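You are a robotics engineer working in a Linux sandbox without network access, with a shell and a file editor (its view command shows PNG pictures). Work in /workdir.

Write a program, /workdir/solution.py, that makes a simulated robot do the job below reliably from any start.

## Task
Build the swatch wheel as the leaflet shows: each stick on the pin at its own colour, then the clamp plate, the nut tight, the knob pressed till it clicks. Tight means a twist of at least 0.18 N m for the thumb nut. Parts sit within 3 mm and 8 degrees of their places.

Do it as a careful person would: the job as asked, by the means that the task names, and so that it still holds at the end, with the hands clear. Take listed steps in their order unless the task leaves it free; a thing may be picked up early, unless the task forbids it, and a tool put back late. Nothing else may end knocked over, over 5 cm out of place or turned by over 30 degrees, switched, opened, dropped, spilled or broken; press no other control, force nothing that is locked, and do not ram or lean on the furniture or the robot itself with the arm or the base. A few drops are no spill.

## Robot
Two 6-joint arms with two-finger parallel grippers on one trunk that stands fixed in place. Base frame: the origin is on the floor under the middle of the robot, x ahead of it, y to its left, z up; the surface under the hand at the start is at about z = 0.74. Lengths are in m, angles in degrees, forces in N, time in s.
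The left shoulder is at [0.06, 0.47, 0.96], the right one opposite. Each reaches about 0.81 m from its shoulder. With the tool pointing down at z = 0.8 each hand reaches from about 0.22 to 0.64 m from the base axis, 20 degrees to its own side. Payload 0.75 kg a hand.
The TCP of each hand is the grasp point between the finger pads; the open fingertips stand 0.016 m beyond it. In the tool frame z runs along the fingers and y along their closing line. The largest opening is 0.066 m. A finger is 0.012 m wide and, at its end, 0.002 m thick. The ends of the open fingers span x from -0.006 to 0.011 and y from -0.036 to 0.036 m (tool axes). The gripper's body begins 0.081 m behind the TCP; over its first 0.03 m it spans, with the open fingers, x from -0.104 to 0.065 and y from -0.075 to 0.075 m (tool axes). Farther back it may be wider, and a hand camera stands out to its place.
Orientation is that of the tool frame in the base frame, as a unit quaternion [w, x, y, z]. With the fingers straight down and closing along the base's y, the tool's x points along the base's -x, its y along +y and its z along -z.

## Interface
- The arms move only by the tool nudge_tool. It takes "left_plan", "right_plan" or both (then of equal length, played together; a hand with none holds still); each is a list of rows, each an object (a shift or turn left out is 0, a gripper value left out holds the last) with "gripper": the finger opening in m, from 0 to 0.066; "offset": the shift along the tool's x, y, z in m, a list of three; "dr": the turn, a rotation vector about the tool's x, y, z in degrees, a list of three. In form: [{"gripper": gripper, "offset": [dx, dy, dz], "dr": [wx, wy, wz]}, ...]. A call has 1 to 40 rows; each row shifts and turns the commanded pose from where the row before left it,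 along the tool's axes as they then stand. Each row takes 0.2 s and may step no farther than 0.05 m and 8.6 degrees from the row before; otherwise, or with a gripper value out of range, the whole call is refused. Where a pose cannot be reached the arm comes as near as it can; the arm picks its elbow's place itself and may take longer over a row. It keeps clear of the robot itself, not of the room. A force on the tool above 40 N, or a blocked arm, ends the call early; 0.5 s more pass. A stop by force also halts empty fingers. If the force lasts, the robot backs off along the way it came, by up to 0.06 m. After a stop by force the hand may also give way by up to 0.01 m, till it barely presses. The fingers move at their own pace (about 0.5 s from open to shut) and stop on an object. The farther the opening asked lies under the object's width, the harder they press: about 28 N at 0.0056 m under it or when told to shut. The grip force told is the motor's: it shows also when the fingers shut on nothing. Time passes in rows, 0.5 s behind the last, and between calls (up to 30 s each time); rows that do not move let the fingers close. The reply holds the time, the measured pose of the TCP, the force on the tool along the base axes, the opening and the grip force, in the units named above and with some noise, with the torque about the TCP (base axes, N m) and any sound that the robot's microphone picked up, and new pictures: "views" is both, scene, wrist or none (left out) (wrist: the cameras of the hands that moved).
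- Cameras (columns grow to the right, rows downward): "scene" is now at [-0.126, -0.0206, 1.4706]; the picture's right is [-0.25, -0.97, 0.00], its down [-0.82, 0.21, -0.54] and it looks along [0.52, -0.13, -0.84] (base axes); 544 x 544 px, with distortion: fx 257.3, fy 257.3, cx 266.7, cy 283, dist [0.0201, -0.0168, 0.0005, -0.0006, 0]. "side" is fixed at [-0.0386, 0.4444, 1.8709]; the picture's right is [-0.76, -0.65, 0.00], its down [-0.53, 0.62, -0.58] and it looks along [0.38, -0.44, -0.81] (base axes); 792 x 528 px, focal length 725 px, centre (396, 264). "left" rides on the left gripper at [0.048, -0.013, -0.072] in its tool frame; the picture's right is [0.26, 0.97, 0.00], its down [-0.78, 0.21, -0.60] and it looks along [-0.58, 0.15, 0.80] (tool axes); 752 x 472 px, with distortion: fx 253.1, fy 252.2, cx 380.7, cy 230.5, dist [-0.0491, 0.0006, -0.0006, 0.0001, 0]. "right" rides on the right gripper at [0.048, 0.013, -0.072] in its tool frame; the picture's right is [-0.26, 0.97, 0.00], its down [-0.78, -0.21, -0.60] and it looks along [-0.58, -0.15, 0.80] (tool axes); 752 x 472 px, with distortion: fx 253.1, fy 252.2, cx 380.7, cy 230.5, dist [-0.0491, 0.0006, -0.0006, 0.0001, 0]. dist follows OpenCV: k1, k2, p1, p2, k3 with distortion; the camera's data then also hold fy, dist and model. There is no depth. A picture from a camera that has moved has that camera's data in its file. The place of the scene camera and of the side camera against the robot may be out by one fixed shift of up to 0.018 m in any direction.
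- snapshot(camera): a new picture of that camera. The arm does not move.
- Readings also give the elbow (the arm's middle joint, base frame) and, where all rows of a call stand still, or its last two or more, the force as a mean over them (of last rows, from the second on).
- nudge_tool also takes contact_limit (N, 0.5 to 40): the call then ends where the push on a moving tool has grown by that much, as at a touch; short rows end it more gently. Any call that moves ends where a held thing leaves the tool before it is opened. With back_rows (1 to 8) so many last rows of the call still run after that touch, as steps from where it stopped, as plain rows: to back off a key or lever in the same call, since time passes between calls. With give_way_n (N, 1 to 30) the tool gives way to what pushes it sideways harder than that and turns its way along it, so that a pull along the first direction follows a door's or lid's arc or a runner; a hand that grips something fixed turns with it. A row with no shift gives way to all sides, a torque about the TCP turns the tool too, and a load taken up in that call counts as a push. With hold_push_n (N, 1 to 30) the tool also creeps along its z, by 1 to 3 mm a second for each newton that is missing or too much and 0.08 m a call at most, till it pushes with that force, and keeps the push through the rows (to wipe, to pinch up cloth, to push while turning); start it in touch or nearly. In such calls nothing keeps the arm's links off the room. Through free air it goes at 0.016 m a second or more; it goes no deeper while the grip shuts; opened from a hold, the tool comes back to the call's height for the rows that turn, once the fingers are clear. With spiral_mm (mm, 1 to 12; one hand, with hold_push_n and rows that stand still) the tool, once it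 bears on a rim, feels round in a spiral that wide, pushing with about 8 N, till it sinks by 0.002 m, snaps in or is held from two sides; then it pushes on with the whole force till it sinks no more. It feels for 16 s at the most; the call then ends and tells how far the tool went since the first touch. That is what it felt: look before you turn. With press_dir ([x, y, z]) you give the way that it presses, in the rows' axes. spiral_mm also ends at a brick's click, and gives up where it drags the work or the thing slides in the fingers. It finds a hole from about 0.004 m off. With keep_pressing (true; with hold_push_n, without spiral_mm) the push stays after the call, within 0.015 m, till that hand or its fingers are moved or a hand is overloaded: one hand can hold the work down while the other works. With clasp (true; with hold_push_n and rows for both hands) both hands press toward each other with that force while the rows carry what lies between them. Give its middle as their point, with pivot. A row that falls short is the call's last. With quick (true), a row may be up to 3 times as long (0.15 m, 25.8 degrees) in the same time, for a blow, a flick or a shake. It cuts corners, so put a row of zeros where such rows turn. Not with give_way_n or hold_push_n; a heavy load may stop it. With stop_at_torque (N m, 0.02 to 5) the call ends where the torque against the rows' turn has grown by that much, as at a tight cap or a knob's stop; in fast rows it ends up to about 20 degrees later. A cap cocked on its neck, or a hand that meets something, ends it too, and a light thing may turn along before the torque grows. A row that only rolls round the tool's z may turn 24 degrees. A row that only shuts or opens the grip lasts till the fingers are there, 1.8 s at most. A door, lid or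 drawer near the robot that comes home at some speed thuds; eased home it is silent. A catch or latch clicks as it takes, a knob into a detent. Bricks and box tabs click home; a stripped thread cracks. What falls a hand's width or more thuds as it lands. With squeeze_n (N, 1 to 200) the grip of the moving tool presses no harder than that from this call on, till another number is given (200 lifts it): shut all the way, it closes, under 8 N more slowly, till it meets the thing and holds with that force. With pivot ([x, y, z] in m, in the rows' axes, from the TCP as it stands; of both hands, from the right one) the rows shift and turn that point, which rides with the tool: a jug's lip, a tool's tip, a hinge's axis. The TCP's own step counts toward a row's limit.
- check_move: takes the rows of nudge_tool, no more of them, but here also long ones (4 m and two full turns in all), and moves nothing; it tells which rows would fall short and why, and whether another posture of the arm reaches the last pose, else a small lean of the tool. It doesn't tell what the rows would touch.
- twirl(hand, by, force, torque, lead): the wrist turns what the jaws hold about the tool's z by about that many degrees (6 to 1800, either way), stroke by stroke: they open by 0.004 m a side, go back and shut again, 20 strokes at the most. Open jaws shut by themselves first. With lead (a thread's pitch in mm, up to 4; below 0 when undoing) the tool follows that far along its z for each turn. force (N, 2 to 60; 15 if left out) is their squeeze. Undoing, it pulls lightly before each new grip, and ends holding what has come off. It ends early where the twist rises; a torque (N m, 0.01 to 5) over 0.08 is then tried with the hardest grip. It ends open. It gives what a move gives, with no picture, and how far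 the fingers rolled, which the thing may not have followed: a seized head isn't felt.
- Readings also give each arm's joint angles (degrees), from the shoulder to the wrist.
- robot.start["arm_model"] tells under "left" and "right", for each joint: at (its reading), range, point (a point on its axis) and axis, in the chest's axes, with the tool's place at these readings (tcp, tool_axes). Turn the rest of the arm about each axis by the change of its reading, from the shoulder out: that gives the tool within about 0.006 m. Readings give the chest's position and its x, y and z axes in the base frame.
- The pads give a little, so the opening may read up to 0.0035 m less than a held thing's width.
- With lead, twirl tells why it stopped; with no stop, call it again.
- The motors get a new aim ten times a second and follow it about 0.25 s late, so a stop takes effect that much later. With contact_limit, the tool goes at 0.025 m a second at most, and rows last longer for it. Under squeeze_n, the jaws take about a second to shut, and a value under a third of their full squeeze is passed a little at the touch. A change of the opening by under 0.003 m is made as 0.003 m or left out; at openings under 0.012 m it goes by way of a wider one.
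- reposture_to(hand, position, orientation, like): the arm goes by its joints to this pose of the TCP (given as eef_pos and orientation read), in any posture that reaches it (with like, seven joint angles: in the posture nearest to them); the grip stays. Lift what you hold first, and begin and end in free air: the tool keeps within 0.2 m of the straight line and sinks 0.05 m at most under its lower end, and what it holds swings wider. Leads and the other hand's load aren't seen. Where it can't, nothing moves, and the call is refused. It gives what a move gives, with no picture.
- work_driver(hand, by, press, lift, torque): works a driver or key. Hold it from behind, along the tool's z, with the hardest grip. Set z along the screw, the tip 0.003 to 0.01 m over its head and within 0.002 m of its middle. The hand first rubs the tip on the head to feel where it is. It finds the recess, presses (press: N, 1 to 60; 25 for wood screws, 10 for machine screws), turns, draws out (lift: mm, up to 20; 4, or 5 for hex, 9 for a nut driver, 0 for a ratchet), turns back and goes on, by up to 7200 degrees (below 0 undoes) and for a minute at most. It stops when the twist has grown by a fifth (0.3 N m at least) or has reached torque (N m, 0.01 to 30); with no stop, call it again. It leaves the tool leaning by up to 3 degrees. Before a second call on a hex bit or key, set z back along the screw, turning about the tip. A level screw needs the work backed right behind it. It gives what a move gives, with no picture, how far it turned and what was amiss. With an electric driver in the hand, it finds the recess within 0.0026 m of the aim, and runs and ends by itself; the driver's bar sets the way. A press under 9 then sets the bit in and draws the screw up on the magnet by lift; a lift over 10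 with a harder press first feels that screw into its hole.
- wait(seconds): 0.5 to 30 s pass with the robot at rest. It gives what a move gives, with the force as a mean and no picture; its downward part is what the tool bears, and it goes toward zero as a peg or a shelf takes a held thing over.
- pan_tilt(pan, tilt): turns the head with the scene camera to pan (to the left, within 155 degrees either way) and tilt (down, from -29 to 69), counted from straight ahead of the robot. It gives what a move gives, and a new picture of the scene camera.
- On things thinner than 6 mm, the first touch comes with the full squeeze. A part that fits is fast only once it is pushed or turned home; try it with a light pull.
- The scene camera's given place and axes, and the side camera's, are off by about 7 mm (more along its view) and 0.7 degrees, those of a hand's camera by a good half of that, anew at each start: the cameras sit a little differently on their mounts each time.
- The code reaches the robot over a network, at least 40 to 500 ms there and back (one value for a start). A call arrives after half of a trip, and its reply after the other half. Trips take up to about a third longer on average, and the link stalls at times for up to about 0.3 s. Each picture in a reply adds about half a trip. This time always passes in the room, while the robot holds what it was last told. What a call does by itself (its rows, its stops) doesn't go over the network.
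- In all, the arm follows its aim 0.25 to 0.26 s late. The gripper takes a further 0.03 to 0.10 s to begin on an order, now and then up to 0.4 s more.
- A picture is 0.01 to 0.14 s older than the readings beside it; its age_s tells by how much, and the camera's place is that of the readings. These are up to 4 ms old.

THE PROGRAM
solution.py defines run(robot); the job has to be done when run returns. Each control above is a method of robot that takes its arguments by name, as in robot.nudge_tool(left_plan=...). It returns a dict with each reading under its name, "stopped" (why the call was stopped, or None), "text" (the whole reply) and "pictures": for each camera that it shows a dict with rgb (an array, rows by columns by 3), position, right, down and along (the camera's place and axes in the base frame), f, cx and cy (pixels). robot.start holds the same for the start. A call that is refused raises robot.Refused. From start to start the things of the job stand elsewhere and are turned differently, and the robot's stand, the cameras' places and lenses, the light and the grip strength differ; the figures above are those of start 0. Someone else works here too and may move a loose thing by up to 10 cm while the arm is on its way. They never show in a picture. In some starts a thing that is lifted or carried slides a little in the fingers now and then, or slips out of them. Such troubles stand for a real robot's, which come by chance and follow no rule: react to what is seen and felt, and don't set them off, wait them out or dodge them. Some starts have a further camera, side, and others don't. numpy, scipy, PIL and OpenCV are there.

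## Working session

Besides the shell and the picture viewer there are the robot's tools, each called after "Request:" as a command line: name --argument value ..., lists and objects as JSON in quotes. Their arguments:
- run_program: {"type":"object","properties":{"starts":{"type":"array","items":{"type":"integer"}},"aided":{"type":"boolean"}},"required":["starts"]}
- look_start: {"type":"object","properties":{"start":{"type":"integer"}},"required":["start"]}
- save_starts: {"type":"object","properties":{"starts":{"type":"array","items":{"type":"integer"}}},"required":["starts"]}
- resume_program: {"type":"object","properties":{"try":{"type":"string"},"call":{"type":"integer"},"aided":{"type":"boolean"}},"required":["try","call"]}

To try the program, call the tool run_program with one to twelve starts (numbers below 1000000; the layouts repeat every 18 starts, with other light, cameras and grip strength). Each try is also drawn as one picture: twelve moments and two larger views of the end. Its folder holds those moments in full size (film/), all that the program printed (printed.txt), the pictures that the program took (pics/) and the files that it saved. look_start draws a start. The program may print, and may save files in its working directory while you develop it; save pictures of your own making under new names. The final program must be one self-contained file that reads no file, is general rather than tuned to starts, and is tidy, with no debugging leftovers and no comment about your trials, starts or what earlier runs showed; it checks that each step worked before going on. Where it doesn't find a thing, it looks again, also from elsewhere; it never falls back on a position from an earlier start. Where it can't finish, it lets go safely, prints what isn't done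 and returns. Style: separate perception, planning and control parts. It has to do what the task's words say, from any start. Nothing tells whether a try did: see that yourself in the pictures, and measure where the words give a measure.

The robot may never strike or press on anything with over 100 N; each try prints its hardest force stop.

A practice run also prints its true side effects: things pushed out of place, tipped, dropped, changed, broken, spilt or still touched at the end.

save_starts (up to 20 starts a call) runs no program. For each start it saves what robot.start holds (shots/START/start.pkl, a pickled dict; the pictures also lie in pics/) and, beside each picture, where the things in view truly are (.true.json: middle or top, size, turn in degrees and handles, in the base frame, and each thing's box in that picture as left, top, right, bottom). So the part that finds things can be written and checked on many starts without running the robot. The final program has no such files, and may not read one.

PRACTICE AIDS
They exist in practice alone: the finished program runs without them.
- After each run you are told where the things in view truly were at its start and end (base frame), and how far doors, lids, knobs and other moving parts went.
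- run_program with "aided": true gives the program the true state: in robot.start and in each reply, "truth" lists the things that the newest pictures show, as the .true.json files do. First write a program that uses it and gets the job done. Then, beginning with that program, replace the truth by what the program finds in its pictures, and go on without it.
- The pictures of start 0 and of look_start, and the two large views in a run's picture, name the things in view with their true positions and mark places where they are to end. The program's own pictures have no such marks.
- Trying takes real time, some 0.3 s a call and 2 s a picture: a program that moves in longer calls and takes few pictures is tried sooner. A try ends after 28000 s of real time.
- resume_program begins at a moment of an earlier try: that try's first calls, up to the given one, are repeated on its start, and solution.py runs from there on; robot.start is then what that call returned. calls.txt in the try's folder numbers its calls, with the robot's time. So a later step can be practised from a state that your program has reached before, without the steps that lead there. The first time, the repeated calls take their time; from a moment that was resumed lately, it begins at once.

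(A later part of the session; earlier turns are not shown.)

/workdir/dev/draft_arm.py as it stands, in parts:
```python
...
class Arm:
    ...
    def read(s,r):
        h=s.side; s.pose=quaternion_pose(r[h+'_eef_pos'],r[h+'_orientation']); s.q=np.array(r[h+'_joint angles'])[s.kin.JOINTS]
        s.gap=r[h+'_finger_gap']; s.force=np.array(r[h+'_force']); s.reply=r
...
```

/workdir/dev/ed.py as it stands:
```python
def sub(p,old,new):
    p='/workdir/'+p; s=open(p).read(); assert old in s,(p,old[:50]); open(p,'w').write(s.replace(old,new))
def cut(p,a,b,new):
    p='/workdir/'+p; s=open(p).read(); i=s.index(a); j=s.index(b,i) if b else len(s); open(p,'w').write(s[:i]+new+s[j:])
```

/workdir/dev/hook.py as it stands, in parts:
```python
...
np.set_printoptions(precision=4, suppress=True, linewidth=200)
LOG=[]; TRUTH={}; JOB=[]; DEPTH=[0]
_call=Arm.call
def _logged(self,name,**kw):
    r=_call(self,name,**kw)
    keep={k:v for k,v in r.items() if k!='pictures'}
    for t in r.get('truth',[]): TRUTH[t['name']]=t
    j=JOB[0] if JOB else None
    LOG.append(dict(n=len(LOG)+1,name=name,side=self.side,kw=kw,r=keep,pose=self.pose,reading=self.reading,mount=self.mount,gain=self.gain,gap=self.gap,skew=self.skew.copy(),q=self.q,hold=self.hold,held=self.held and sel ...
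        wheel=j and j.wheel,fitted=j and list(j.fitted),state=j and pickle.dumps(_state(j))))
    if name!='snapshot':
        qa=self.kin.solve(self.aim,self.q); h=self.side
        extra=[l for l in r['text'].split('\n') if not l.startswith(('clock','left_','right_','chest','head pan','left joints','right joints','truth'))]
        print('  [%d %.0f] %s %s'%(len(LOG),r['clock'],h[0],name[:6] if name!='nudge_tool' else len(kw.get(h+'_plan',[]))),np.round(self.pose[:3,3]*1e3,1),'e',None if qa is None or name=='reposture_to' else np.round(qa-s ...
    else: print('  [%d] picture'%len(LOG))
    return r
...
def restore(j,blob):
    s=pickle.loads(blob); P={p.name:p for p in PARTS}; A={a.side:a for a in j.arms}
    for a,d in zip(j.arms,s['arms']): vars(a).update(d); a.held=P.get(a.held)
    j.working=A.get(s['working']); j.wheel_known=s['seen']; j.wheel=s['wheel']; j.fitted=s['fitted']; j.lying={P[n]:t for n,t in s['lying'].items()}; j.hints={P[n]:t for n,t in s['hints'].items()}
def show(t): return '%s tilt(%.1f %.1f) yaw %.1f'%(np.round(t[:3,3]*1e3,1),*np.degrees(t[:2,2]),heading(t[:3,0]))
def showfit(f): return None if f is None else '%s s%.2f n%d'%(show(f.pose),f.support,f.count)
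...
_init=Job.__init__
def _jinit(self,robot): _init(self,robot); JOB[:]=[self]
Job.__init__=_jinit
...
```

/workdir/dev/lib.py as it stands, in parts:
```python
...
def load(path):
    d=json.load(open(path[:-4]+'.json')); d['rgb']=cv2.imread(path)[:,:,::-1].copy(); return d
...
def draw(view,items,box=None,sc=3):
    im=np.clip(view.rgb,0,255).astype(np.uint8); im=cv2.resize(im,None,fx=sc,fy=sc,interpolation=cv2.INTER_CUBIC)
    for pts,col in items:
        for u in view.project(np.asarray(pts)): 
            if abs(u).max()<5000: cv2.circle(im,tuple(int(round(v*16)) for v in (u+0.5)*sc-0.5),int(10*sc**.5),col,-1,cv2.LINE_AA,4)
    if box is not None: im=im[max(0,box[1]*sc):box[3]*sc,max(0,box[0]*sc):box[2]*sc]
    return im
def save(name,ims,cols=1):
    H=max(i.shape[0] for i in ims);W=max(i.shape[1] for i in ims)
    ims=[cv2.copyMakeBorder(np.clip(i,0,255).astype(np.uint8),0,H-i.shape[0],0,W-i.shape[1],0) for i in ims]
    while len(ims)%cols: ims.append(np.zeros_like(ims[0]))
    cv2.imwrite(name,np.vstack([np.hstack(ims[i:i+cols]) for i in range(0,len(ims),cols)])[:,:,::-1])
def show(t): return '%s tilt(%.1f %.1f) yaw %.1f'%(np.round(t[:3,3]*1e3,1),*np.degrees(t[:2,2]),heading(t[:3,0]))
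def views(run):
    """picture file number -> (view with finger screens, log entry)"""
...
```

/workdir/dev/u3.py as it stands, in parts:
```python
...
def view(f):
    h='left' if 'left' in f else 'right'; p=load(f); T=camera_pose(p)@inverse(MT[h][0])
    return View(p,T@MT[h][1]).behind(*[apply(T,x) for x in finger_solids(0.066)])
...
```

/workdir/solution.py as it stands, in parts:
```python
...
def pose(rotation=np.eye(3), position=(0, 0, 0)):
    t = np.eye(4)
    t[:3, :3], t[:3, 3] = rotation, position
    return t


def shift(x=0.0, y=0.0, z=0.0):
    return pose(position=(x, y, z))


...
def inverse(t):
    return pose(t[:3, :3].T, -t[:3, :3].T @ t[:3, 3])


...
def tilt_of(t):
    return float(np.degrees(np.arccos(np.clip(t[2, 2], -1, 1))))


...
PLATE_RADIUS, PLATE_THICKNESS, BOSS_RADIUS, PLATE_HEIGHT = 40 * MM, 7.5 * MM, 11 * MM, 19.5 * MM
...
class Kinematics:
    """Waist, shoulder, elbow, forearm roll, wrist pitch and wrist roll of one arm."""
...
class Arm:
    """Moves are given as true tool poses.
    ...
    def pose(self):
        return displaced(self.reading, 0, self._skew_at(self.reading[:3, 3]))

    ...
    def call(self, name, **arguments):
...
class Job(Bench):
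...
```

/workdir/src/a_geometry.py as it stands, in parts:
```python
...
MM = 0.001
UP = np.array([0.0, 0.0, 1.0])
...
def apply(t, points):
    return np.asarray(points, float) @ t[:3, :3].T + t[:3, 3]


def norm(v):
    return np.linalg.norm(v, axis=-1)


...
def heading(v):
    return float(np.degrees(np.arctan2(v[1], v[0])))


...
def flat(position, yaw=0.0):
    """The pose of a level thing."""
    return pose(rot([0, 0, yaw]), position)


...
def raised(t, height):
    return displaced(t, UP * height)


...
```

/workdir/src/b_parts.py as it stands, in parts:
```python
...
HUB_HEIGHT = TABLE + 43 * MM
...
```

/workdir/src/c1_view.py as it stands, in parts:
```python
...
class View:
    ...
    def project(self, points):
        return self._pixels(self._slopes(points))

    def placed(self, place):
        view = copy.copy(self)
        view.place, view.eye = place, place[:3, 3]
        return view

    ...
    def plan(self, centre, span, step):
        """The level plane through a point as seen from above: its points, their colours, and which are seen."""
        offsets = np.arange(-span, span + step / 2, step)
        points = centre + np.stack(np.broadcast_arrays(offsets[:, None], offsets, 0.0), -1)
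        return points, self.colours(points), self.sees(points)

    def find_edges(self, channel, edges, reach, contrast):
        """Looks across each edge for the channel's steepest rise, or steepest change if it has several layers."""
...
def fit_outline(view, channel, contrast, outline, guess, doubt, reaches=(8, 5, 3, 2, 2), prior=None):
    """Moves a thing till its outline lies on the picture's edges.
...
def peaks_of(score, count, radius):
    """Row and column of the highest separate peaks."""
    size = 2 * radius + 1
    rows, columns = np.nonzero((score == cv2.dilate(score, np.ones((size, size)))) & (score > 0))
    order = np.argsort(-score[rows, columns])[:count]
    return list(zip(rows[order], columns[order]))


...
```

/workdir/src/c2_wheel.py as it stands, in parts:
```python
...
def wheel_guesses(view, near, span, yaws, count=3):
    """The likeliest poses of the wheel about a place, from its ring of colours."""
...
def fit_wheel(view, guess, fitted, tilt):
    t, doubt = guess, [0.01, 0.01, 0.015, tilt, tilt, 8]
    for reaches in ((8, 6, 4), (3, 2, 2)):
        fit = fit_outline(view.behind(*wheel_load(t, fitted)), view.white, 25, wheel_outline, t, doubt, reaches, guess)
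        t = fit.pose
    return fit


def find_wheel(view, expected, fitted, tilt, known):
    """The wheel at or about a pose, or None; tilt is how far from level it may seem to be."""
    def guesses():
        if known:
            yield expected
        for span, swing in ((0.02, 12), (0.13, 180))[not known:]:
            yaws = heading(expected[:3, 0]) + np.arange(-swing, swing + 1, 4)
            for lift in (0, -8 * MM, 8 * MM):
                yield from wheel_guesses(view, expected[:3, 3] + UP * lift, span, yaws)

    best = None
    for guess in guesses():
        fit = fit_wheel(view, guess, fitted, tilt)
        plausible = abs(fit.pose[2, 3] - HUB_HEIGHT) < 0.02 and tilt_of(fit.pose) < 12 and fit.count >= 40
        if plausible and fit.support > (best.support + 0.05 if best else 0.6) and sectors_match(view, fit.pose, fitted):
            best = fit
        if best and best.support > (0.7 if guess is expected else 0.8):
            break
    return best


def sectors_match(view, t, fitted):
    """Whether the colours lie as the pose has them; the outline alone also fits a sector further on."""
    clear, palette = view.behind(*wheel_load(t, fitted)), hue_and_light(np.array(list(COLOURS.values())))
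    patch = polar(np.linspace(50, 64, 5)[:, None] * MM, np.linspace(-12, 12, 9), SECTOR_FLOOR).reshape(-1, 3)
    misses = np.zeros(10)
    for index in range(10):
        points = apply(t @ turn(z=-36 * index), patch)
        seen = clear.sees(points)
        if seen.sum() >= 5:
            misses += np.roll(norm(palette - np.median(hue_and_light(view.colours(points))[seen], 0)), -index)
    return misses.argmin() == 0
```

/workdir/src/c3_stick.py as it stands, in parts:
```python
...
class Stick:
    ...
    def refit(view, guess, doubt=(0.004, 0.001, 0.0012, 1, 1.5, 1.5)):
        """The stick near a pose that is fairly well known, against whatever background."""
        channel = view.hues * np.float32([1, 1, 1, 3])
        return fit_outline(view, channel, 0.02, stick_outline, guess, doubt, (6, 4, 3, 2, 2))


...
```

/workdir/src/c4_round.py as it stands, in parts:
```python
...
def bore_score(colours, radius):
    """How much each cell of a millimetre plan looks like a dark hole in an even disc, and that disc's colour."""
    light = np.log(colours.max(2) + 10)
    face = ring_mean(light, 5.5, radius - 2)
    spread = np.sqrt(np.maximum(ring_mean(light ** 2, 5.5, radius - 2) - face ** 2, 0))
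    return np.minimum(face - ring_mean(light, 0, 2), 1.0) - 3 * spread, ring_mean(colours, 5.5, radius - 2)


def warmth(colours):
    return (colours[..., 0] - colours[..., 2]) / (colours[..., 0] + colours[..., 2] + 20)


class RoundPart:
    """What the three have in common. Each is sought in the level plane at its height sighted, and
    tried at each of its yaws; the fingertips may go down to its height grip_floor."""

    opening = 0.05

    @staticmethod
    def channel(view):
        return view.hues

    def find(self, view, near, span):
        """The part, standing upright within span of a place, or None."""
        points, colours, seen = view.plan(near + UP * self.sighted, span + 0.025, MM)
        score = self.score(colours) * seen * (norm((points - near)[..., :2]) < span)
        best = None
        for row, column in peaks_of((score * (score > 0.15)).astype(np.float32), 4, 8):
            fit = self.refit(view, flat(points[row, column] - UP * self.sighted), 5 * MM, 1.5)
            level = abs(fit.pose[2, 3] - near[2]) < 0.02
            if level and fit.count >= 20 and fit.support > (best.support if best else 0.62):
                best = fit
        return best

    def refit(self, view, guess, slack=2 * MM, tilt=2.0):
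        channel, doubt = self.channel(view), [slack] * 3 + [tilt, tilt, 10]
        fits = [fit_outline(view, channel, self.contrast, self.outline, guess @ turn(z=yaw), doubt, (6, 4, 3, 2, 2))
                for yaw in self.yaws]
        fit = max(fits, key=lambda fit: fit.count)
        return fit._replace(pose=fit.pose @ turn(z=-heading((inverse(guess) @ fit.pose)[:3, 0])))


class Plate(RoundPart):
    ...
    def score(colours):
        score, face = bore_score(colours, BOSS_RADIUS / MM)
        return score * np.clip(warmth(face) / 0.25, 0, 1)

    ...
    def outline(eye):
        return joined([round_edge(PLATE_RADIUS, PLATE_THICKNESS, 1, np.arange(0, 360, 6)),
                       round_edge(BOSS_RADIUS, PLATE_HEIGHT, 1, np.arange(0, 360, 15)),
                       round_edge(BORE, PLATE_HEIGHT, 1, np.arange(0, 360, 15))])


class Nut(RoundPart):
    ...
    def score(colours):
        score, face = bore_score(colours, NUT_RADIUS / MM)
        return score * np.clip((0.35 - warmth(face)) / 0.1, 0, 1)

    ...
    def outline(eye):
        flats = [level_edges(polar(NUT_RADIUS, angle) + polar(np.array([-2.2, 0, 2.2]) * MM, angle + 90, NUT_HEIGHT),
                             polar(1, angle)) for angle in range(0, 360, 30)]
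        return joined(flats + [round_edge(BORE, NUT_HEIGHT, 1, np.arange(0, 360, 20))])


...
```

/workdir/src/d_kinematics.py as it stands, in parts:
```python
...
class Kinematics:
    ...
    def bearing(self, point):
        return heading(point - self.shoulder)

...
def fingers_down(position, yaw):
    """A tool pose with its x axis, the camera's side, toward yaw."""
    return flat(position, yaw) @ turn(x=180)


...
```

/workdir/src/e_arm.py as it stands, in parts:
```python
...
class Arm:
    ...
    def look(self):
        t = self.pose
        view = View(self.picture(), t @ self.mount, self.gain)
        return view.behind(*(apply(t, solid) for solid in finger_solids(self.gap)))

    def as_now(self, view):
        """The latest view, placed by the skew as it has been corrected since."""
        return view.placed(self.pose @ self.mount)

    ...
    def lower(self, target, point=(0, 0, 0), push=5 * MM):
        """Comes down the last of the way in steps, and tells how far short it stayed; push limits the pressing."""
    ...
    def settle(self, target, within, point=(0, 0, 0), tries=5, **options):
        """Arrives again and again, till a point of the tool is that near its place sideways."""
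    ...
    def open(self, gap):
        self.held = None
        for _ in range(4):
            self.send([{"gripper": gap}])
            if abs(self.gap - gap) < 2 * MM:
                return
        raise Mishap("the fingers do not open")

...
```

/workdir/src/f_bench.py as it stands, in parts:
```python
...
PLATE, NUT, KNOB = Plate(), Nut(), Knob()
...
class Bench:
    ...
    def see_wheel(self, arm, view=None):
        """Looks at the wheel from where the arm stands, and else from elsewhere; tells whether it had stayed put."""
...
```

View /workdir/v/a.png

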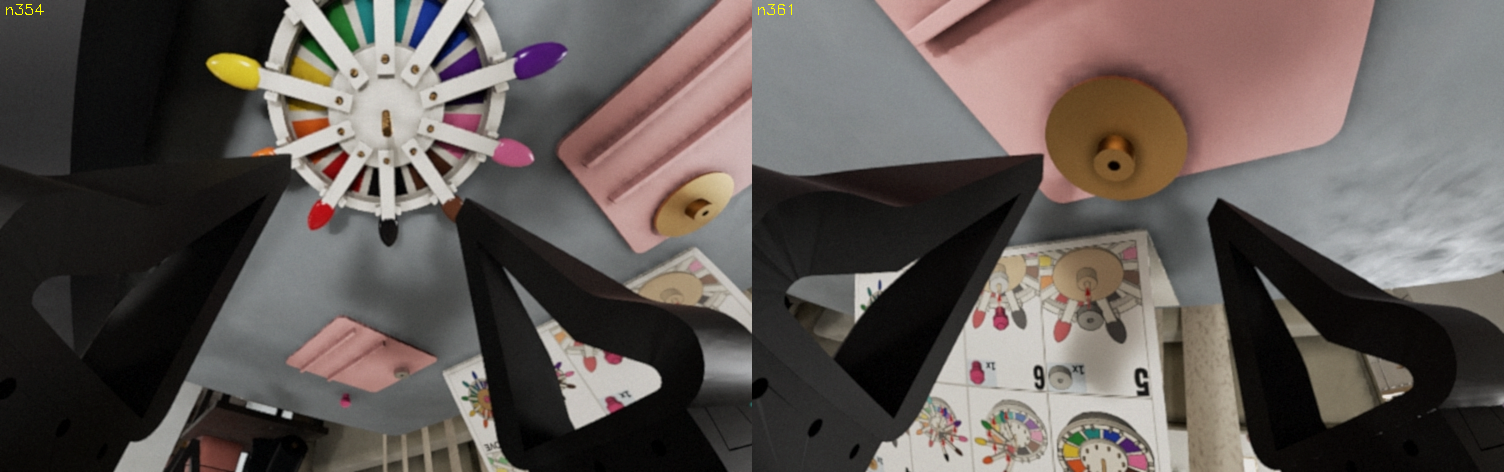

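```bash
cd /workdir && python3 - <<'E'
import pickle,numpy as np
np.set_printoptions(precision=2,suppress=True,linewidth=200)
L=pickle.load(open('runs/014_start0/log.pkl','rb'))
for e in L:
    if e['name']=='snapshot': print(e['n'],e['side'][0],e['skew'],(e['wheel'][:3,3]*1e3).round(1),end=' | ')
print()
for s in('left','right'):
    print([e['mount'][:3,3]*1e3 for e in L if e['side']==s][-1])
E
grep -n "find_wheel" runs/014_start0/printed.txt | awk '{print $1,$5,$6,$7,$(NF-1),$NF}' | tr '\n' ';' | cut -c1-3000
```

```text
3 r [0. 0. 0.] [560.   0. 783.] | 8 l [0. 0. 0.] [560.   0. 783.] | 12 r [0. 0. 0.] [560.   0. 783.] | 14 r [-0.67  1.84  0.  ] [ 545.3 -106.8  785.8] | 15 r [-0.67  1.84  0.  ] [ 545.3 -106.8  785.8] | 17 r [-0.67  1.84  0.  ] [ 545.3 -106.8  785.8] | 20 l [0. 0. 0.] [ 545.3 -106.8  785.8] | 24 r [-0.67  1.84  0.  ] [ 545.3 -106.8  785.8] | 33 r [-1.01  1.92  0.  ] [307.3 -50.5 784.8] | 37 r [-0.94  1.89  0.  ] [307.9 -48.  785. ] | 46 r [-1.1   1.86  0.  ] [310.5  -0.2 783.6] | 50 l [0. 0. 0.] [309.   -1.1 783.8] | 53 r [-1.26  1.88  0.  ] [317.6   0.4 782.3] | 56 r [-1.3   1.85  0.  ] [308.6  -1.6 783.4] | 62 r [-1.3   1.85  0.  ] [308.6  -1.6 783.4] | 65 r [-1.3   1.85  0.  ] [308.6  -1.6 783.4] | 67 r [-1.33  1.89  0.  ] [308.6  -0.5 784.4] | 71 r [-1.31  1.9   0.  ] [309.3  -1.1 784.5] | 78 r [-1.26  1.91  0.  ] [309.4  -1.2 784.5] | 83 l [ 1.17 -2.59  0.  ] [309.2  -1.1 784.7] | 89 l [ 1.17 -2.59  0.  ] [309.2  -1.1 784.7] | 92 l [ 1.17 -2.59  0.  ] [309.2  -1.1 784.7] | 94 l [ 1.08 -2.58  0.  ] [315.9   3.6 783.6] | 101 l [ 1.01 -2.51  0.  ] [314.1   2.7 783.8] | 109 l [ 0.94 -2.37  0.  ] [314.2   2.8 784.2] | 114 r [-1.31  1.95  0.  ] [314.2   3.  783.9] | 120 r [-1.31  1.95  0.  ] [314.2   3.  783.9] | 123 r [-1.31  1.95  0.  ] [314.2   3.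  783.9] | 125 r [-1.35  2.    0.  ] [308.6   0.3 784.3] | 128 r [-1.38  1.99  0.  ] [309.    0.  784.5] | 136 r [-1.39  2.    0.  ] [309.5  -0.2 784.6] | 141 l [ 0.91 -2.33  0.  ] [309.3  -0.  785. ] | 148 l [ 0.91 -2.33  0.  ] [309.3  -0.  785. ] | 151 l [ 0.91 -2.33  0.  ] [309.3  -0.  785. ] | 153 l [ 0.92 -2.3   0.  ] [319.7   4.3 784. ] | 157 l [ 0.91 -2.27  0.  ] [319.4   4.3 783.6] | 165 l [ 0.91 -2.24  0.  ] [319.3   4.5 783.8] | 173 l [ 0.9  -2.21  0.  ] [319.2   4.4 783.8] | 178 r [-1.4   2.05  0.  ] [318.8   4.5 783.4] | 184 r [-1.4   2.05  0.  ] [318.8   4.5 783.4] | 187 r [-1.4   2.05  0.  ] [318.8   4.5 783.4] | 189 r [-1.37  2.05  0.  ] [309.8   0.8 795.2] | 193 r [-1.39  2.09  0.  ] [310.5  -0.5 784.4] | 200 r [-1.41  2.14  0.  ] [310.2  -0.7 784.6] | 205 l [ 0.9  -2.21  0.  ] [310.5  -0.8 784.7] | 211 l [ 0.9  -2.21  0.  ] [310.5  -0.8 784.7] | 214 l [ 0.9  -2.21  0.  ] [310.5  -0.8 784.7] | 216 l [ 0.89 -2.21  0.  ] [321.9  -0.2 783.3] | 220 l [ 0.87 -2.21  0.  ] [321.7  -0.8 783.9] | 228 l [ 0.86 -2.22  0.  ] [321.7  -0.7 783.7] | 233 r [-1.41  2.17  0.  ] [321.7  -0.9 783.5] | 239 r [-1.41  2.17  0.  ] [321.7  -0.9 783.5] | 242 r [-1.41  2.17  0.  ] [321.7  -0.9 783.5] | 244 r [-1.39  2.16  0.  ] [310.4  -3.2 784.4] | 251 r [-1.34  2.18  0.  ] [310.8  -2.3 784.7] | 259 r [-1.28  2.19  0.  ] [310.7  -2.4 784.8] | 264 l [ 0.85 -2.21  0.  ] [310.9  -2.8 785. ] | 270 l [ 0.85 -2.21  0.  ] [310.9  -2.8 785. ] | 273 l [ 0.85 -2.21  0.  ] [310.9  -2.8 785. ] | 275 l [ 0.83 -2.23  0.  ] [316.4  -4.3 783.7] | 280 l [ 0.8  -2.27  0.  ] [317.   -5.6 784.6] | 286 l [ 0.76 -2.31  0.  ] [317.1  -5.9 784.1] | 291 r [-1.27  2.2   0.  ] [316.8  -5.7 784.3] | 293 r [-1.27  2.2   0.  ] [316.8  -5.7 784.3] | 299 r [-1.27  2.2   0.  ] [316.8  -5.7 784.3] | 302 r [-1.27  2.2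   0.  ] [316.8  -5.7 784.3] | 304 r [-1.28  2.21  0.  ] [308.9  -3.5 783.8] | 309 r [-1.33  2.26  0.  ] [309.3  -2.9 784.6] | 317 r [-1.34  2.26  0.  ] [309.4  -2.8 784.5] | 322 l [ 0.73 -2.36  0.  ] [309.4  -3.2 784.4] | 329 l [ 0.73 -2.36  0.  ] [309.4  -3.2 784.4] | 332 l [ 0.73 -2.36  0.  ] [309.4  -3.2 784.4] | 334 l [ 0.77 -2.38  0.  ] [313.8  -2.5 782.5] | 343 l [ 0.84 -2.34  0.  ] [313.4  -3.3 782.9] | 350 l [ 0.85 -2.32  0.  ] [313.2  -3.1 782.8] | 351 l [ 0.88 -2.34  0.  ] [313.   -3.3 782.4] | 354 l [ 0.9  -2.35  0.  ] [313.   -3.3 782.3] | 356 l [ 0.88 -2.31  0.  ] [314.7   1.1 796.8] | 358 l [ 0.83 -2.31  0.  ] [315.4  -3.  796.5] | 361 l [ 0.86 -2.3   0.  ] [319.5   2.1 798.2] | 
[ 46.12 -11.34 -69.31]
[ 43.55  10.74 -63.58]
14: [ 547.3 -102.8 s0.98 n192;40: [ 544.9 -105.3 s0.97 n274;50: [307.9 -48.1 785. s0.96 n274;56: [305.7 -47.1 783.6] s0.96 n274;66: [308.9 -0.9 783.8] s0.95 n295;72: [312.2 4.6 782.5] s0.96 n301;77: [308.5 -1.6 783.4] s0.99 n297;95: [308.6 -0.5 784.4] s0.87 n117;100: [309.3 -1.1 784.5] s0.93 n117;107: [309.4 -1.2 784.5] s0.94 n118;117: [309.2 -1. 784.8] s0.87 n134;138: [316.1 3.7 783.7] s0.95 n157;143: [314.2 2.6 783.8] s0.76 n94;153: [314.2 2.8 784.1] s0.83 n100;164: [314.3 3. 783.9] s0.89 n132;185: [308.5 0.4 784.4] s0.88 n115;190: [309. 0. 784.5] s0.75 n95;196: [309.5 -0.2 784.6] s0.65 n79;207: [309.4 0. 785. s0.80 n111;229: [319.7 4.3 784. s0.86 n115;234: [319.4 4.3 783.7] s0.77 n89;241: [319.3 4.5 783.9] s0.78 n87;252: [319.2 4.4 783.8] s0.67 n72;263: [318.8 4.5 783.4] s0.81 n104;284: [309.8 0.8 795.3] s0.74 n89;289: [310.4 -0.5 784.3] s0.93 n119;296: [310.2 -0.6 784.6] s0.87 n106;306: [310.5 -0.8 784.6] s0.84 n117;327: [321.9 -0.2 783.3] s0.93 n118;332: [321.8 -0.8 783.9] s0.83 n98;339: [321.7 -0.7 783.7] s0.79 n87;350: [321.7 -0.9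 783.5] s0.84 n111;371: [310.4 -3.2 784.4] s0.95 n112;376: [310.8 -2.3 784.7] s0.81 n97;386: [310.7 -2.4 784.8] s0.81 n98;397: [310.9 -2.8 785. s0.89 n128;418: [316.4 -4.3 783.7] s0.81 n140;423: [317. -5.6 784.5] s0.74 n96;431: [317.1 -5.9 784.1] s0.68 n81;440: [316.8 -5.7 784.3] s0.84 n133;464: [308.8 -3.4 783.8] s0.82 n99;469: [309.3 -2.9 784.6] s0.90 n91;477: [309.4 -2.8 784.5] s0.89 n93;488: [309.3 -3.1 784.5] s0.90 n120;510: [313.8 -2.5 782.5] s0.95 n121;515: [313.4 -3.3 782.8] s0.84 n90;527: [313.2 -3.1 782.8] s0.81 n88;537: [312.9 -3.3 782.4] s0.92 n112;541: [313. -3.3 782.4] s0.92 n112;555: [314.8 1. 796.8] s0.72 n165;565: [315.5 -2.9 796.5] s0.72 n173;573: [319.5 2. 798.1] s0.75 n177;
```

```bash
cd /workdir && cat > dev/x1.py <<'E'
exec(open('/workdir/dev/lib.py').read())
V=views('runs/014_start0'); N={e['n']:k for k,(f,e) in V.src.items()}
v=V[N[361]]; P=Plate()
for near in ([0.614,0.1507,0.751],):
  for span in (0.03,0.13):
    near=np.array(near)
    points, colours, seen = v.plan(near + UP * P.sighted, span + 0.025, MM)
    s0,face=bore_score(colours,11); score=P.score(colours)*seen*(norm((points-near)[...,:2])<span)
    for r,c in peaks_of(score.astype(np.float32),3,8):
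        f=P.refit(v,flat(points[r,c]-UP*P.sighted),5*MM,1.5); print(span,points[r,c],score[r,c],s0[r,c],warmth(face[r,c]),show(f.pose),f.support,f.count)
for n in (354,356,187):
    v=V[N[n]]; e=v.e; fitted=e['fitted']; W=e['wheel']; print(n,show(W))
    f=fit_wheel(v,W,fitted,0.15); print('  exp',show(f.pose),round(f.support,2),f.count)
    yaws=heading(W[:3,0])+np.arange(-12,13,4)
    for g in wheel_guesses(v,np.r_[W[:2,3],HUB_HEIGHT],0.02,yaws):
        f=fit_wheel(v,g,fitted,0.15); print('  g',show(g),'->',show(f.pose),round(f.support,2),f.count)
E
python3 dev/x1.py
```

```text
0.03 [0.624  0.1377 0.7705] 0.95203894 0.95203894 0.4023389 [625.2 136.6 748.3] tilt(-0.2 0.4) yaw -0.0 0.39814814814814814 43
0.03 [0.615  0.1487 0.7705] 0.21503928 0.21503928 0.4547498 [615.8 147.4 750.7] tilt(-0.2 -0.3) yaw -0.0 0.17592592592592593 19
0.03 [0.611  0.1357 0.7705] 0.15153635 0.15153635 0.45381746 [611.3 135.3 750.4] tilt(0.2 -0.3) yaw -0.0 0.16981132075471697 18
0.13 [0.624  0.1377 0.7705] 0.95203894 0.95203894 0.4023389 [625.2 136.6 748.3] tilt(-0.2 0.4) yaw -0.0 0.39814814814814814 43
0.13 [0.615  0.1487 0.7705] 0.21503928 0.21503928 0.4547498 [615.8 147.4 750.7] tilt(-0.2 -0.3) yaw -0.0 0.17592592592592593 19
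0.13 [0.611  0.1357 0.7705] 0.15153635 0.15153635 0.45381746 [611.3 135.3 750.4] tilt(0.2 -0.3) yaw -0.0 0.16981132075471697 18
354 [313.   -3.3 782.3] tilt(0.0 -0.0) yaw -80.5
  exp [314.8   1.  796.8] tilt(-0.0 0.0) yaw -80.7 0.72 165
  g [317.   -2.3 783. ] tilt(0.0 -0.0) yaw -80.5 -> [316.8  -0.8 782.8] tilt(0.0 -0.0) yaw -80.7 0.92 219
356 [314.7   1.1 796.8] tilt(0.0 -0.0) yaw -80.7
  exp [315.5  -2.9 796.5] tilt(-0.0 -0.0) yaw -80.9 0.72 173
  g [315.7  -0.9 783. ] tilt(0.0 -0.0) yaw -80.7 -> [317.5  -1.4 782.3] tilt(0.0 0.0) yaw -80.9 0.89 217
187 [318.8   4.5 783.4] tilt(0.0 -0.0) yaw -80.7
  exp [309.9   0.8 795.2] tilt(-0.0 0.0) yaw -83.1 0.62 93
  g [307.8   2.5 783. ] tilt(0.0 -0.0) yaw -84.7 -> [310.5   0.  783.6] tilt(0.0 -0.0) yaw -83.2 0.75 120
```

```bash
cd /workdir && cat > dev/x1.py <<'E'
exec(open('/workdir/dev/lib.py').read())
V=views('runs/014_start0'); N={e['n']:k for k,(f,e) in V.src.items()}
v=V[N[361]]; P=Plate(); ims=[]
g=flat([0.624,0.1377,0.751])
for kw in (dict(),dict(reaches=(10,8,6,4,3,2,2)),dict(tilt=4,reaches=(10,8,6,4,3,2,2))):
    t=kw.get('tilt',1.5)
    f=fit_outline(v,v.hues,P.contrast,P.outline,g,[.005]*3+[t,t,10],kw.get('reaches',(6,4,3,2,2))); print(show(f.pose),f.support,f.count)
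    ims.append(draw(v,[(apply(g,P.outline(0)[0]),(0,0,255)),(apply(f.pose,P.outline(0)[0]),(0,255,0))],(270,55,460,220),3))
save('v/a.png',ims,3)
E
python3 dev/x1.py
```

```text
[625.2 136.6 748.3] tilt(-0.2 0.4) yaw -7.5 0.39814814814814814 43
[626.1 136.2 747.4] tilt(-0.2 1.0) yaw 7.0 0.4166666666666667 45
[626.1 136.2 747.4] tilt(-0.0 1.0) yaw -5.8 0.37962962962962965 41
```

View /workdir/v/a.png

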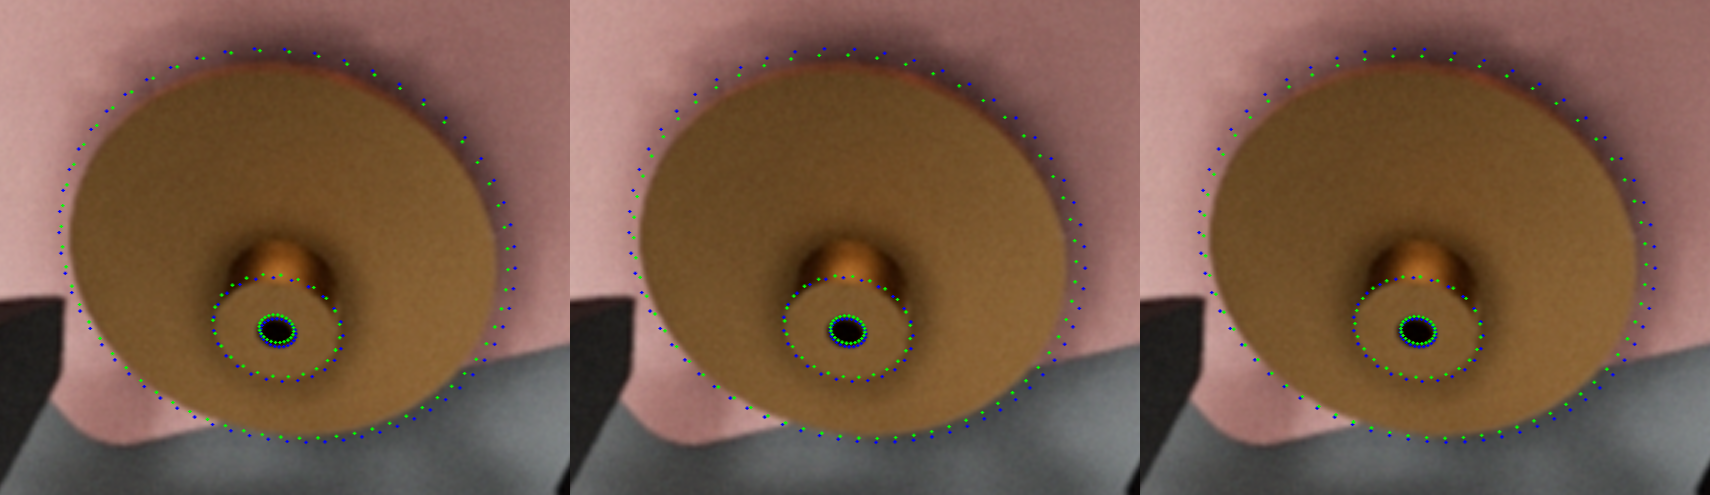

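```bash
cd /workdir && python3 - <<'E'
import json,glob
for i in range(18):
    seen={}
    for f in glob.glob(f'shots/{i}/**/*.true.json',recursive=True):
        d=json.load(open(f)); d=d if isinstance(d,list) else d.get('things',d)
        for t in d: seen[t['name']]=t
    print(i,*['%s %s y%.0f'%(k.split()[-1],seen[k].get('size'),seen[k].get('yaw',0)) for k in ('clamp plate','thumb nut','gem knob','swatch wheel base') if k in seen])
print(seen['clamp plate'])
E
```

```text
0 plate [0.08, 0.08, 0.02] y-112 nut [0.029, 0.029, 0.012] y38 knob [0.024, 0.024, 0.024] y-162 base [0.158, 0.158, 0.089] y180
1 plate [0.08, 0.08, 0.02] y-85 nut [0.029, 0.029, 0.012] y0 knob [0.024, 0.024, 0.024] y81 base [0.158, 0.158, 0.089] y93
2 plate [0.08, 0.08, 0.02] y109 nut [0.029, 0.029, 0.012] y-138 knob [0.024, 0.024, 0.024] y-59 base [0.158, 0.158, 0.089] y-90
3 plate [0.08, 0.08, 0.02] y150 nut [0.029, 0.029, 0.012] y57 knob [0.024, 0.024, 0.024] y-95 base [0.158, 0.158, 0.089] y-161
4 plate [0.08, 0.08, 0.02] y88 nut [0.029, 0.029, 0.012] y-152 knob [0.024, 0.024, 0.024] y-26 base [0.158, 0.158, 0.089] y-88
5 plate [0.08, 0.08, 0.02] y-87 nut [0.029, 0.029, 0.012] y-90 knob [0.024, 0.024, 0.024] y64 base [0.158, 0.158, 0.089] y126
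6 plate [0.08, 0.08, 0.02] y-70 nut [0.029, 0.029, 0.012] y-90 knob [0.024, 0.024, 0.024] y-110 base [0.158, 0.158, 0.089] y63
7 plate [0.08, 0.08, 0.02] y-86 nut [0.029, 0.029, 0.012] y138 knob [0.024, 0.024, 0.024] y93 base [0.158, 0.158, 0.089] y98
8 plate [0.08, 0.08, 0.02] y-176 nut [0.029, 0.029, 0.012] y-163 knob [0.024, 0.024, 0.024] y-94 base [0.158, 0.158, 0.089] y-98
9 plate [0.08, 0.08, 0.02] y44 nut [0.029, 0.029, 0.012] y31 knob [0.024, 0.024, 0.024] y-131 base [0.158, 0.158, 0.089] y89
10 plate [0.08, 0.08, 0.02] y-95 nut [0.029, 0.029, 0.012] y100 knob [0.024, 0.024, 0.024] y96 base [0.158, 0.158, 0.089] y-142
11 plate [0.08, 0.08, 0.02] y-100 nut [0.029, 0.029, 0.012] y-127 knob [0.024, 0.024, 0.024] y-144 base [0.158, 0.158, 0.089] y-100
12 plate [0.08, 0.08, 0.02] y98 nut [0.029, 0.029, 0.012] y21 knob [0.024, 0.024, 0.024] y7 base [0.158, 0.158, 0.089] y162
13 plate [0.08, 0.08, 0.02] y-31 nut [0.029, 0.029, 0.012] y-175 knob [0.024, 0.024, 0.024] y77 base [0.158, 0.158, 0.089] y-27
14 plate [0.08, 0.08, 0.02] y-27 nut [0.029, 0.029, 0.012] y-14 knob [0.024, 0.024, 0.024] y3 base [0.158, 0.158, 0.089] y-25
15 plate [0.08, 0.08, 0.02] y117 nut [0.029, 0.029, 0.012] y-110 knob [0.024, 0.024, 0.024] y170 base [0.158, 0.158, 0.089] y-24
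16 plate [0.08, 0.08, 0.02] y107 nut [0.029, 0.029, 0.012] y-83 knob [0.024, 0.024, 0.024] y-166 base [0.158, 0.158, 0.089] y22
17 plate [0.08, 0.08, 0.02] y82 nut [0.029, 0.029, 0.012] y-10 knob [0.024, 0.024, 0.024] y14 base [0.158, 0.158, 0.089] y153
{'name': 'clamp plate', 'centre': [0.616, 0.31, 0.756], 'size': [0.08, 0.08, 0.02], 'yaw': 82.0, 'tilt': 0, 'foot_top_z': [0.746, 0.765], 'box': [400, 259, 439, 288]}
```

```bash
cd /workdir && cat > dev/x1.py <<'E'
exec(open('/workdir/dev/lib.py').read())
V=views('runs/014_start0'); N={e['n']:k for k,(f,e) in V.src.items()}
v=V[N[361]]; P=Plate(); ims=[]
print(show(v.place), v.e['skew'])
for z in (0.751,0.746,0.741,0.736):
  top=np.array([0.624,0.1377,0.7705]); p=v.eye+(top-v.eye)*(z+0.0195-v.eye[2])/(top[2]-v.eye[2])
  g=flat(p-UP*0.0195)
  for t in (1.5,4):
    f=fit_outline(v,v.hues,P.contrast,P.outline,g,[.005]*3+[t,t,10],(6,4,3,2,2)); print(z,t,show(f.pose),f.support,f.count)
e=P.outline(0); t=flat([0.624,0.1377,0.751]); placed=apply(t,e[0]),e[1],e[2]
px,ac,found=v.find_edges(v.hues,placed,6,0.025)
print(np.round(((px-v.project(placed[0]))*ac).sum(1)*found,1))
E
python3 dev/x1.py
```

```text
[548.  176.2 871.9] tilt(43.8 -14.7) yaw 74.5 [ 0.8579 -2.3028  0.    ]
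0.751 1.5 [625.2 136.6 748.3] tilt(-0.2 0.4) yaw -7.5 0.39814814814814814 43
0.751 4 [624.9 136.7 748.7] tilt(-0.3 0.6) yaw -7.8 0.37037037037037035 40
0.746 1.5 [629.1 134.5 743.4] tilt(-0.2 1.2) yaw -1.8 0.6944444444444444 75
0.746 4 [627.4 135.4 745.7] tilt(-0.6 1.5) yaw -6.9 0.7037037037037037 76
0.741 1.5 [629.3 134.4 743.3] tilt(0.1 1.1) yaw -0.1 0.7222222222222222 78
0.741 4 [629.3 134.4 743.2] tilt(-0.0 1.2) yaw -0.0 0.7037037037037037 76
0.736 1.5 [632.9 133.1 739. ] tilt(-0.8 0.4) yaw 8.3 0.39814814814814814 43
0.736 4 [632.6 133.3 739.5] tilt(-1.1 0.8) yaw 5.9 0.3888888888888889 42
[-2.3 -2.9 -3.2 -3.3 -3.4 -4.  -4.2 -4.1 -4.6 -5.5 -0.   0.   0.   0.  -0.   0.   0.   0.  -0.  -0.  -0.  -0.  -5.  -4.5 -4.6 -4.6 -4.4 -4.2 -4.5 -4.5 -4.8 -5.2 -0.
 -5.9 -0.   0.  -0.  -5.3 -4.9 -4.6 -3.8 -3.3 -3.  -2.8 -2.4 -2.3 -2.  -1.9 -1.8 -1.6 -1.7 -2.  -2.1 -2.1 -2.  -2.  -2.1 -1.7 -2.  -2.1 -0.  -1.6 -2.  -2.1 -1.9 -1.8
 -1.  -2.  -1.  -0.9 -1.3 -1.8 -1.  -0.6 -1.  -1.1 -1.1 -0.6 -0.6 -0.  -0.  -0.  -0.  -0.  -1.7 -1.8 -1.8 -1.9 -2.1 -2.  -2.  -1.8 -1.8 -1.5 -1.5 -1.3 -1.2 -1.2 -1.
 -1.  -1.1 -1.  -1.  -1.  -1.  -1.2 -1.3 -1.4]
```

```bash
cd /workdir && ls dev; grep -l restore dev/*.py; tail -4 runs/014_start7/calls.txt | cut -c1-200; grep -n "arm_model\|resume" dev/e[1-7].py | head
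```

```text
base.py
draft_arm.py
e1.py
e2.py
e3.py
e4.py
e5.py
e6.py
e7.py
e8.py
ed.py
hook.py
kin.py
lg.sh
lib.py
mk.sh
mont.py
t1.py
t2.py
t3.py
t4.py
t5.py
t6.py
u1.py
u2.py
u3.py
u4.py
u5.py
u6.py
v1.py
v2.py
v3.py
v4.py
v5.py
v6.py
v7.py
v8.py
v9.py
vis.py
w1.py
w10.py
w11.py
w2.py
w3.py
w4.py
w5.py
w6.py
w7.py
w8.py
w9.py
x1.py
dev/hook.py
405 648.1 s nudge_tool
406 649.9 s nudge_tool
407 651.5 s nudge_tool
408 651.9 s snapshot
```

```bash
cd /workdir && cat > dev/rs.sh <<'E'
#!/bin/bash
# rs.sh RUN n exp.py : development build that resumes with the state logged at call n
cd /workdir; python3 - $1 $2 > /tmp/blob.py <<'P'
import pickle,sys,base64,re,zlib
run,n=sys.argv[1],int(sys.argv[2])
L=pickle.load(open(f'runs/{run}/log.pkl','rb')); e=[e for e in L if e['n']==n][0]
S=pickle.load(open('shots/0/start.pkl','rb')); S={k:S[k] for k in('arm_model','chest axes','chest position')}
S=[e for e in L if e.get('S')][0]['S'] if any(e.get('S') for e in L) else {k:v for k,v in pickle.load(open('shots/%d/start.pkl'%(int(re.search(r'start(\d+)',run)[1])%18),'rb')).items() if k in S}
print('\nBLOB=%r\nFIRST=%d\n'%(base64.b64encode(zlib.compress(pickle.dumps((e['state'],S)))),n))
P
cat src/*.py /tmp/blob.py $3 dev/hook.py > solution.py; python3 -c "import ast;ast.parse(open('solution.py').read())"
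E
chmod +x dev/rs.sh
python3 - <<'E'
exec(open('dev/ed.py').read())
sub('dev/hook.py',"LOG=[]; TRUTH={}","FIRST=globals().get('FIRST',0); START={}\nLOG=[]; TRUTH={}")
sub('dev/hook.py',"LOG.append(dict(n=len(LOG)+1,","LOG.append(dict(n=FIRST+len(LOG)+1,S=None if LOG else START,")
sub('dev/hook.py',"print('  [%d %.0f] %s %s'%(len(LOG),","print('  [%d %.0f] %s %s'%(FIRST+len(LOG),")
sub('dev/hook.py',"print('  [%d] picture'%len(LOG))","print('  [%d] picture'%(FIRST+len(LOG)))")
sub('dev/hook.py',"def show(t):","""def resumed(robot):
    import base64,zlib
    blob,S=pickle.loads(zlib.decompress(base64.b64decode(BLOB))); START.update(S)
    j=Job.__new__(Job); j.robot=robot; j.arms=[Arm.__new__(Arm) for _ in range(2)]
    for a,s in zip(j.arms,('left','right')): a.robot=robot; a.side=s; a.kin=Kinematics(S,s)
    restore(j,blob); JOB[:]=[j]; return j
def truth(arm,*names):
    r=arm.call('snapshot',camera=arm.side)
    for t in r.get('truth',[]):
        if any(n in t['name'] for n in names): print('      TRUE',t['name'],t['centre'],'yaw',t['yaw'],'tilt',t['tilt'],t.get('foot_top_z'))
def show(t):""")
sub('dev/hook.py',"def _jinit(self,robot): _init(self,robot); JOB[:]=[self]","def _jinit(self,robot): _init(self,robot); JOB[:]=[self]; START.update({k:robot.start[k] for k in('arm_model','chest axes','chest position')})")

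cut('src/c2_wheel.py','def find_wheel','def sectors_match','''def find_wheel(view, expected, fitted, tilt, known):
    """The wheel at or about a pose, or None; tilt is how far from level it may seem to be."""
    def guess_groups():
        if known:
            yield [expected]
        for span, swing in ((0.02, 12), (0.13, 180))[not known:]:
            yaws = heading(expected[:3, 0]) + np.arange(-swing, swing + 1, 4)
            for lift in (0, -8 * MM, 8 * MM):
                yield wheel_guesses(view, np.r_[expected[:2, 3], HUB_HEIGHT + lift], span, yaws)

    best, most = None, 0.55
    for index, guesses in enumerate(guess_groups()):
        for guess in guesses:
            fit = fit_wheel(view, guess, fitted, tilt)
            merit = fit.support - 15 * max(abs(fit.pose[2, 3] - HUB_HEIGHT) - 5 * MM, 0)
            if merit > most and tilt_of(fit.pose) < 12 and fit.count >= 40 and sectors_match(view, fit.pose, fitted):
                best, most = fit, merit + 0.02
            if most > 0.82:
                return best
        if index and most > 0.68:
            break
    return best


''')
cut('src/c4_round.py','''        best = None
        for row, column in peaks_of((score''','    def refit','''        best = None
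        for row, column in peaks_of((score * (score > 0.15)).astype(np.float32), 4, 8):
            ray = points[row, column] - view.eye
            for lift in (0, -5 * MM, 5 * MM, -10 * MM):
                guess = flat(points[row, column] + ray * lift / ray[2] - UP * self.sighted)
                fit = self.refit(view, guess, 5 * MM, 1.5)
                level = abs(fit.pose[2, 3] - near[2]) < 0.02
                if level and fit.count >= 20 and fit.support > (best.support if best else 0.6):
                    best = fit
                if best and best.support > 0.85:
                    return best
        return best

''')
sub('src/c4_round.py','''    @staticmethod
    def score(colours):
        score, face = bore_score(colours, BOSS_RADIUS / MM)''','''    @staticmethod
    def channel(view):
        yellowness = np.log((view.rgb[..., 1] + 15) / (view.rgb[..., 2] + 15))
        return np.dstack([view.hues, 0.2 * yellowness])

    @staticmethod
    def score(colours):
        score, face = bore_score(colours, BOSS_RADIUS / MM)''')
E
cat > dev/x1.py <<'E'
exec(open('/workdir/dev/lib.py').read())
V=views('runs/014_start0'); N={e['n']:k for k,(f,e) in V.src.items()}
v=V[N[361]]; P=Plate()
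f=P.find(v,np.array([0.614,0.1507,0.751]),0.03); print(show(f.pose),f.support,f.count)
for n in (354,356,358,187,193,165,173):
    v=V[N[n]]; e=v.e; t=time.time(); f=find_wheel(v,e['wheel'],e['fitted'],0.15,True); print(n,show(f.pose),round(f.support,2),f.count,round(time.time()-t,1))
V=views('runs/014_start7'); N={e['n']:k for k,(f,e) in V.src.items()}
f=P.find(V[N[349]],np.array([0.608,0.204,0.749]),0.03); print(show(f.pose),f.support,f.count)
for n in(354,357,359,362):
    v=V[N[n]]; e=v.e; f=P.refit(v,e['pose']@e['hold']); print(n,show(inverse(e['pose'])@f.pose),f.support,f.count)
v=V[N[379]]; f=P.refit(v,v.e['wheel']@shift(z=.003)); print(show(f.pose),f.support,f.count)
E
python3 dev/x1.py
```

```text
[628.7 134.7 743.9] tilt(-0.4 1.4) yaw -0.0 0.7129629629629629 77
354 [316.8  -0.8 782.8] tilt(0.0 -0.0) yaw -80.7 0.92 219 0.1
356 [317.5  -1.4 782.3] tilt(0.0 0.0) yaw -80.9 0.89 217 0.1
358 [317.7   0.4 782.6] tilt(-0.0 -0.0) yaw -80.9 0.86 206 0.2
187 [310.5   0.  783.6] tilt(0.0 -0.0) yaw -83.2 0.75 120 0.1
193 [310.2  -0.6 784.6] tilt(0.0 -0.1) yaw -84.1 0.85 106 0.1
165 [319.2   4.4 783.8] tilt(-0.0 0.0) yaw -80.7 0.65 72 2.4
173 [318.8   4.5 783.4] tilt(-0.0 -0.0) yaw -80.7 0.81 104 0.1
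[614.7 213.7 747.3] tilt(0.1 0.1) yaw 0.0 0.9166666666666666 99
354 [ 0.6  0.2 25.6] tilt(-5.7 0.2) yaw 155.0 0.8607594936708861 68
357 [ 0.5  0.2 26. ] tilt(-5.6 -0.3) yaw 155.0 0.6794871794871795 53
359 [ 0.5  0.3 25.9] tilt(-5.5 -0.2) yaw 155.0 0.6835443037974683 54
362 [ 0.6  0.2 25.7] tilt(-5.8 -0.1) yaw 155.0 0.8461538461538461 66
[303.7   2.  787.8] tilt(-0.3 -0.1) yaw -137.3 0.6388888888888888 69
```

```bash
cd /workdir && cat > dev/x1.py <<'E'
exec(open('/workdir/dev/lib.py').read())
P=Plate()
for run,n,near in(('014_start0',361,[0.614,0.1507,0.751]),('014_start7',349,[0.608,0.204,0.749])):
    V=views('runs/'+run); N={e['n']:k for k,(f,e) in V.src.items()}
    v=V[N[n]]; f=P.find(v,np.array(near),0.03); t=f.pose
    e=P.outline(0); placed=apply(t,e[0]),e[1]@t[:3,:3].T,e[2]@t[:3,:3].T
    px,ac,found=v.find_edges(P.channel(v),placed,3,0.025)
    r=np.where(found,((px-v.project(placed[0]))*ac).sum(1),np.nan)
    for a,b in((0,60),(60,84),(84,108)): print(np.round(r[a:b],1).tolist())
E
python3 dev/x1.py
cat > dev/e9.py <<'E'


def run(robot):
    job = resumed(robot)
    arm = job.arms[1]
    view = arm.look()
    job.see_wheel(arm, view)
    nut = NUT.refit(arm.as_now(view), job.wheel @ shift(z=0.029))
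    print("nut", showfit(nut), "wheel", show(job.wheel))
    centre = np.r_[job.wheel[:2, 3], nut.pose[2, 3]]
    grip = fingers_down(centre + UP * 0.014, arm.kin.bearing(centre) + 180)
    arm.swing(raised(grip, 0.04))
    arm.settle(raised(grip, 0.018), 0.8 * MM, gap=0.04)
    view = arm.look(); job.see_wheel(arm, view)
    print("nut", showfit(NUT.refit(arm.as_now(view), job.wheel @ shift(z=0.029))))
    arm.lower(grip, push=3 * MM)
    truth(arm, "nut", "wheel", "plate")
    for by in (360, 360):
        r = arm.call("twirl", hand=arm.side, by=by, force=15, lead=1.0)
        print(r["text"])
        truth(arm, "nut", "wheel", "plate")
E
dev/rs.sh 014_start7 408 dev/e9.py
```

```text
[-0.1, -0.2, -0.3, -0.2, -0.2, -0.3, -0.2, -0.1, -0.0, -0.7, -0.7, -0.8, -0.6, -0.5, -0.7, -0.6, -0.9, -0.5, -0.5, -0.6, -0.1, -0.1, 0.5, 0.9, 0.8, 0.8, 1.1, 1.3, 1.1, 1.0, 0.8, 0.3, -0.5, -0.7, -1.2, -0.8, -0.8, -0.7, -0.6, -0.3, -0.3, -0.4, -0.3, -0.3, -0.3, -0.3, -0.3, -0.3, -0.4, -0.4, -0.5, -0.6, -0.8, -0.8, -0.6, -0.5, -0.4, -0.0, -0.0, 0.0]
[nan, 0.5, 0.2, 0.1, -0.2, -0.1, -0.4, -1.2, -0.8, -1.0, -1.5, -1.9, -1.0, -0.4, -0.5, -0.3, 0.4, 0.6, 0.9, nan, nan, nan, nan, nan]
[-0.4, -0.6, -0.6, -0.9, -1.6, -1.8, -2.1, -2.2, -2.3, -2.5, -2.5, -2.3, -2.1, -2.0, -1.9, -1.6, -1.3, -1.2, -0.4, -0.2, -0.0, -0.0, -0.1, -0.1]
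[0.3, 0.3, 0.1, -0.2, -0.1, 0.0, 0.1, 0.1, -0.1, -0.2, 0.0, -0.0, 0.2, -0.3, -0.1, 0.2, 0.2, 0.0, -0.0, -0.3, -0.4, -0.0, 0.0, -0.1, 0.5, 0.4, -0.2, 2.3, -0.1, -0.1, -0.5, 0.3, -0.3, -0.2, 0.2, -0.5, 0.3, -0.8, 0.6, 0.4, 0.1, 0.6, 0.4, -0.4, -0.1, -0.0, -0.1, 0.0, -0.3, -0.0, 0.0, -0.1, 0.1, 0.0, 0.0, 0.1, -0.0, -0.1, -0.2, -0.3]
[-0.1, nan, nan, nan, 0.4, 0.6, 0.5, 0.2, 0.4, 0.4, 0.0, 0.0, 0.1, -0.0, 0.7, -0.0, -0.3, -0.0, 0.1, 0.3, nan, 0.0, nan, 0.4]
[-0.1, -0.2, -0.5, -0.6, -0.5, -0.2, -0.3, -0.3, -0.5, -0.5, -0.5, -0.6, -0.6, -0.7, -0.8, -0.8, -0.8, -1.0, -1.0, -0.2, -0.1, -0.1, -0.1, -0.2]
```

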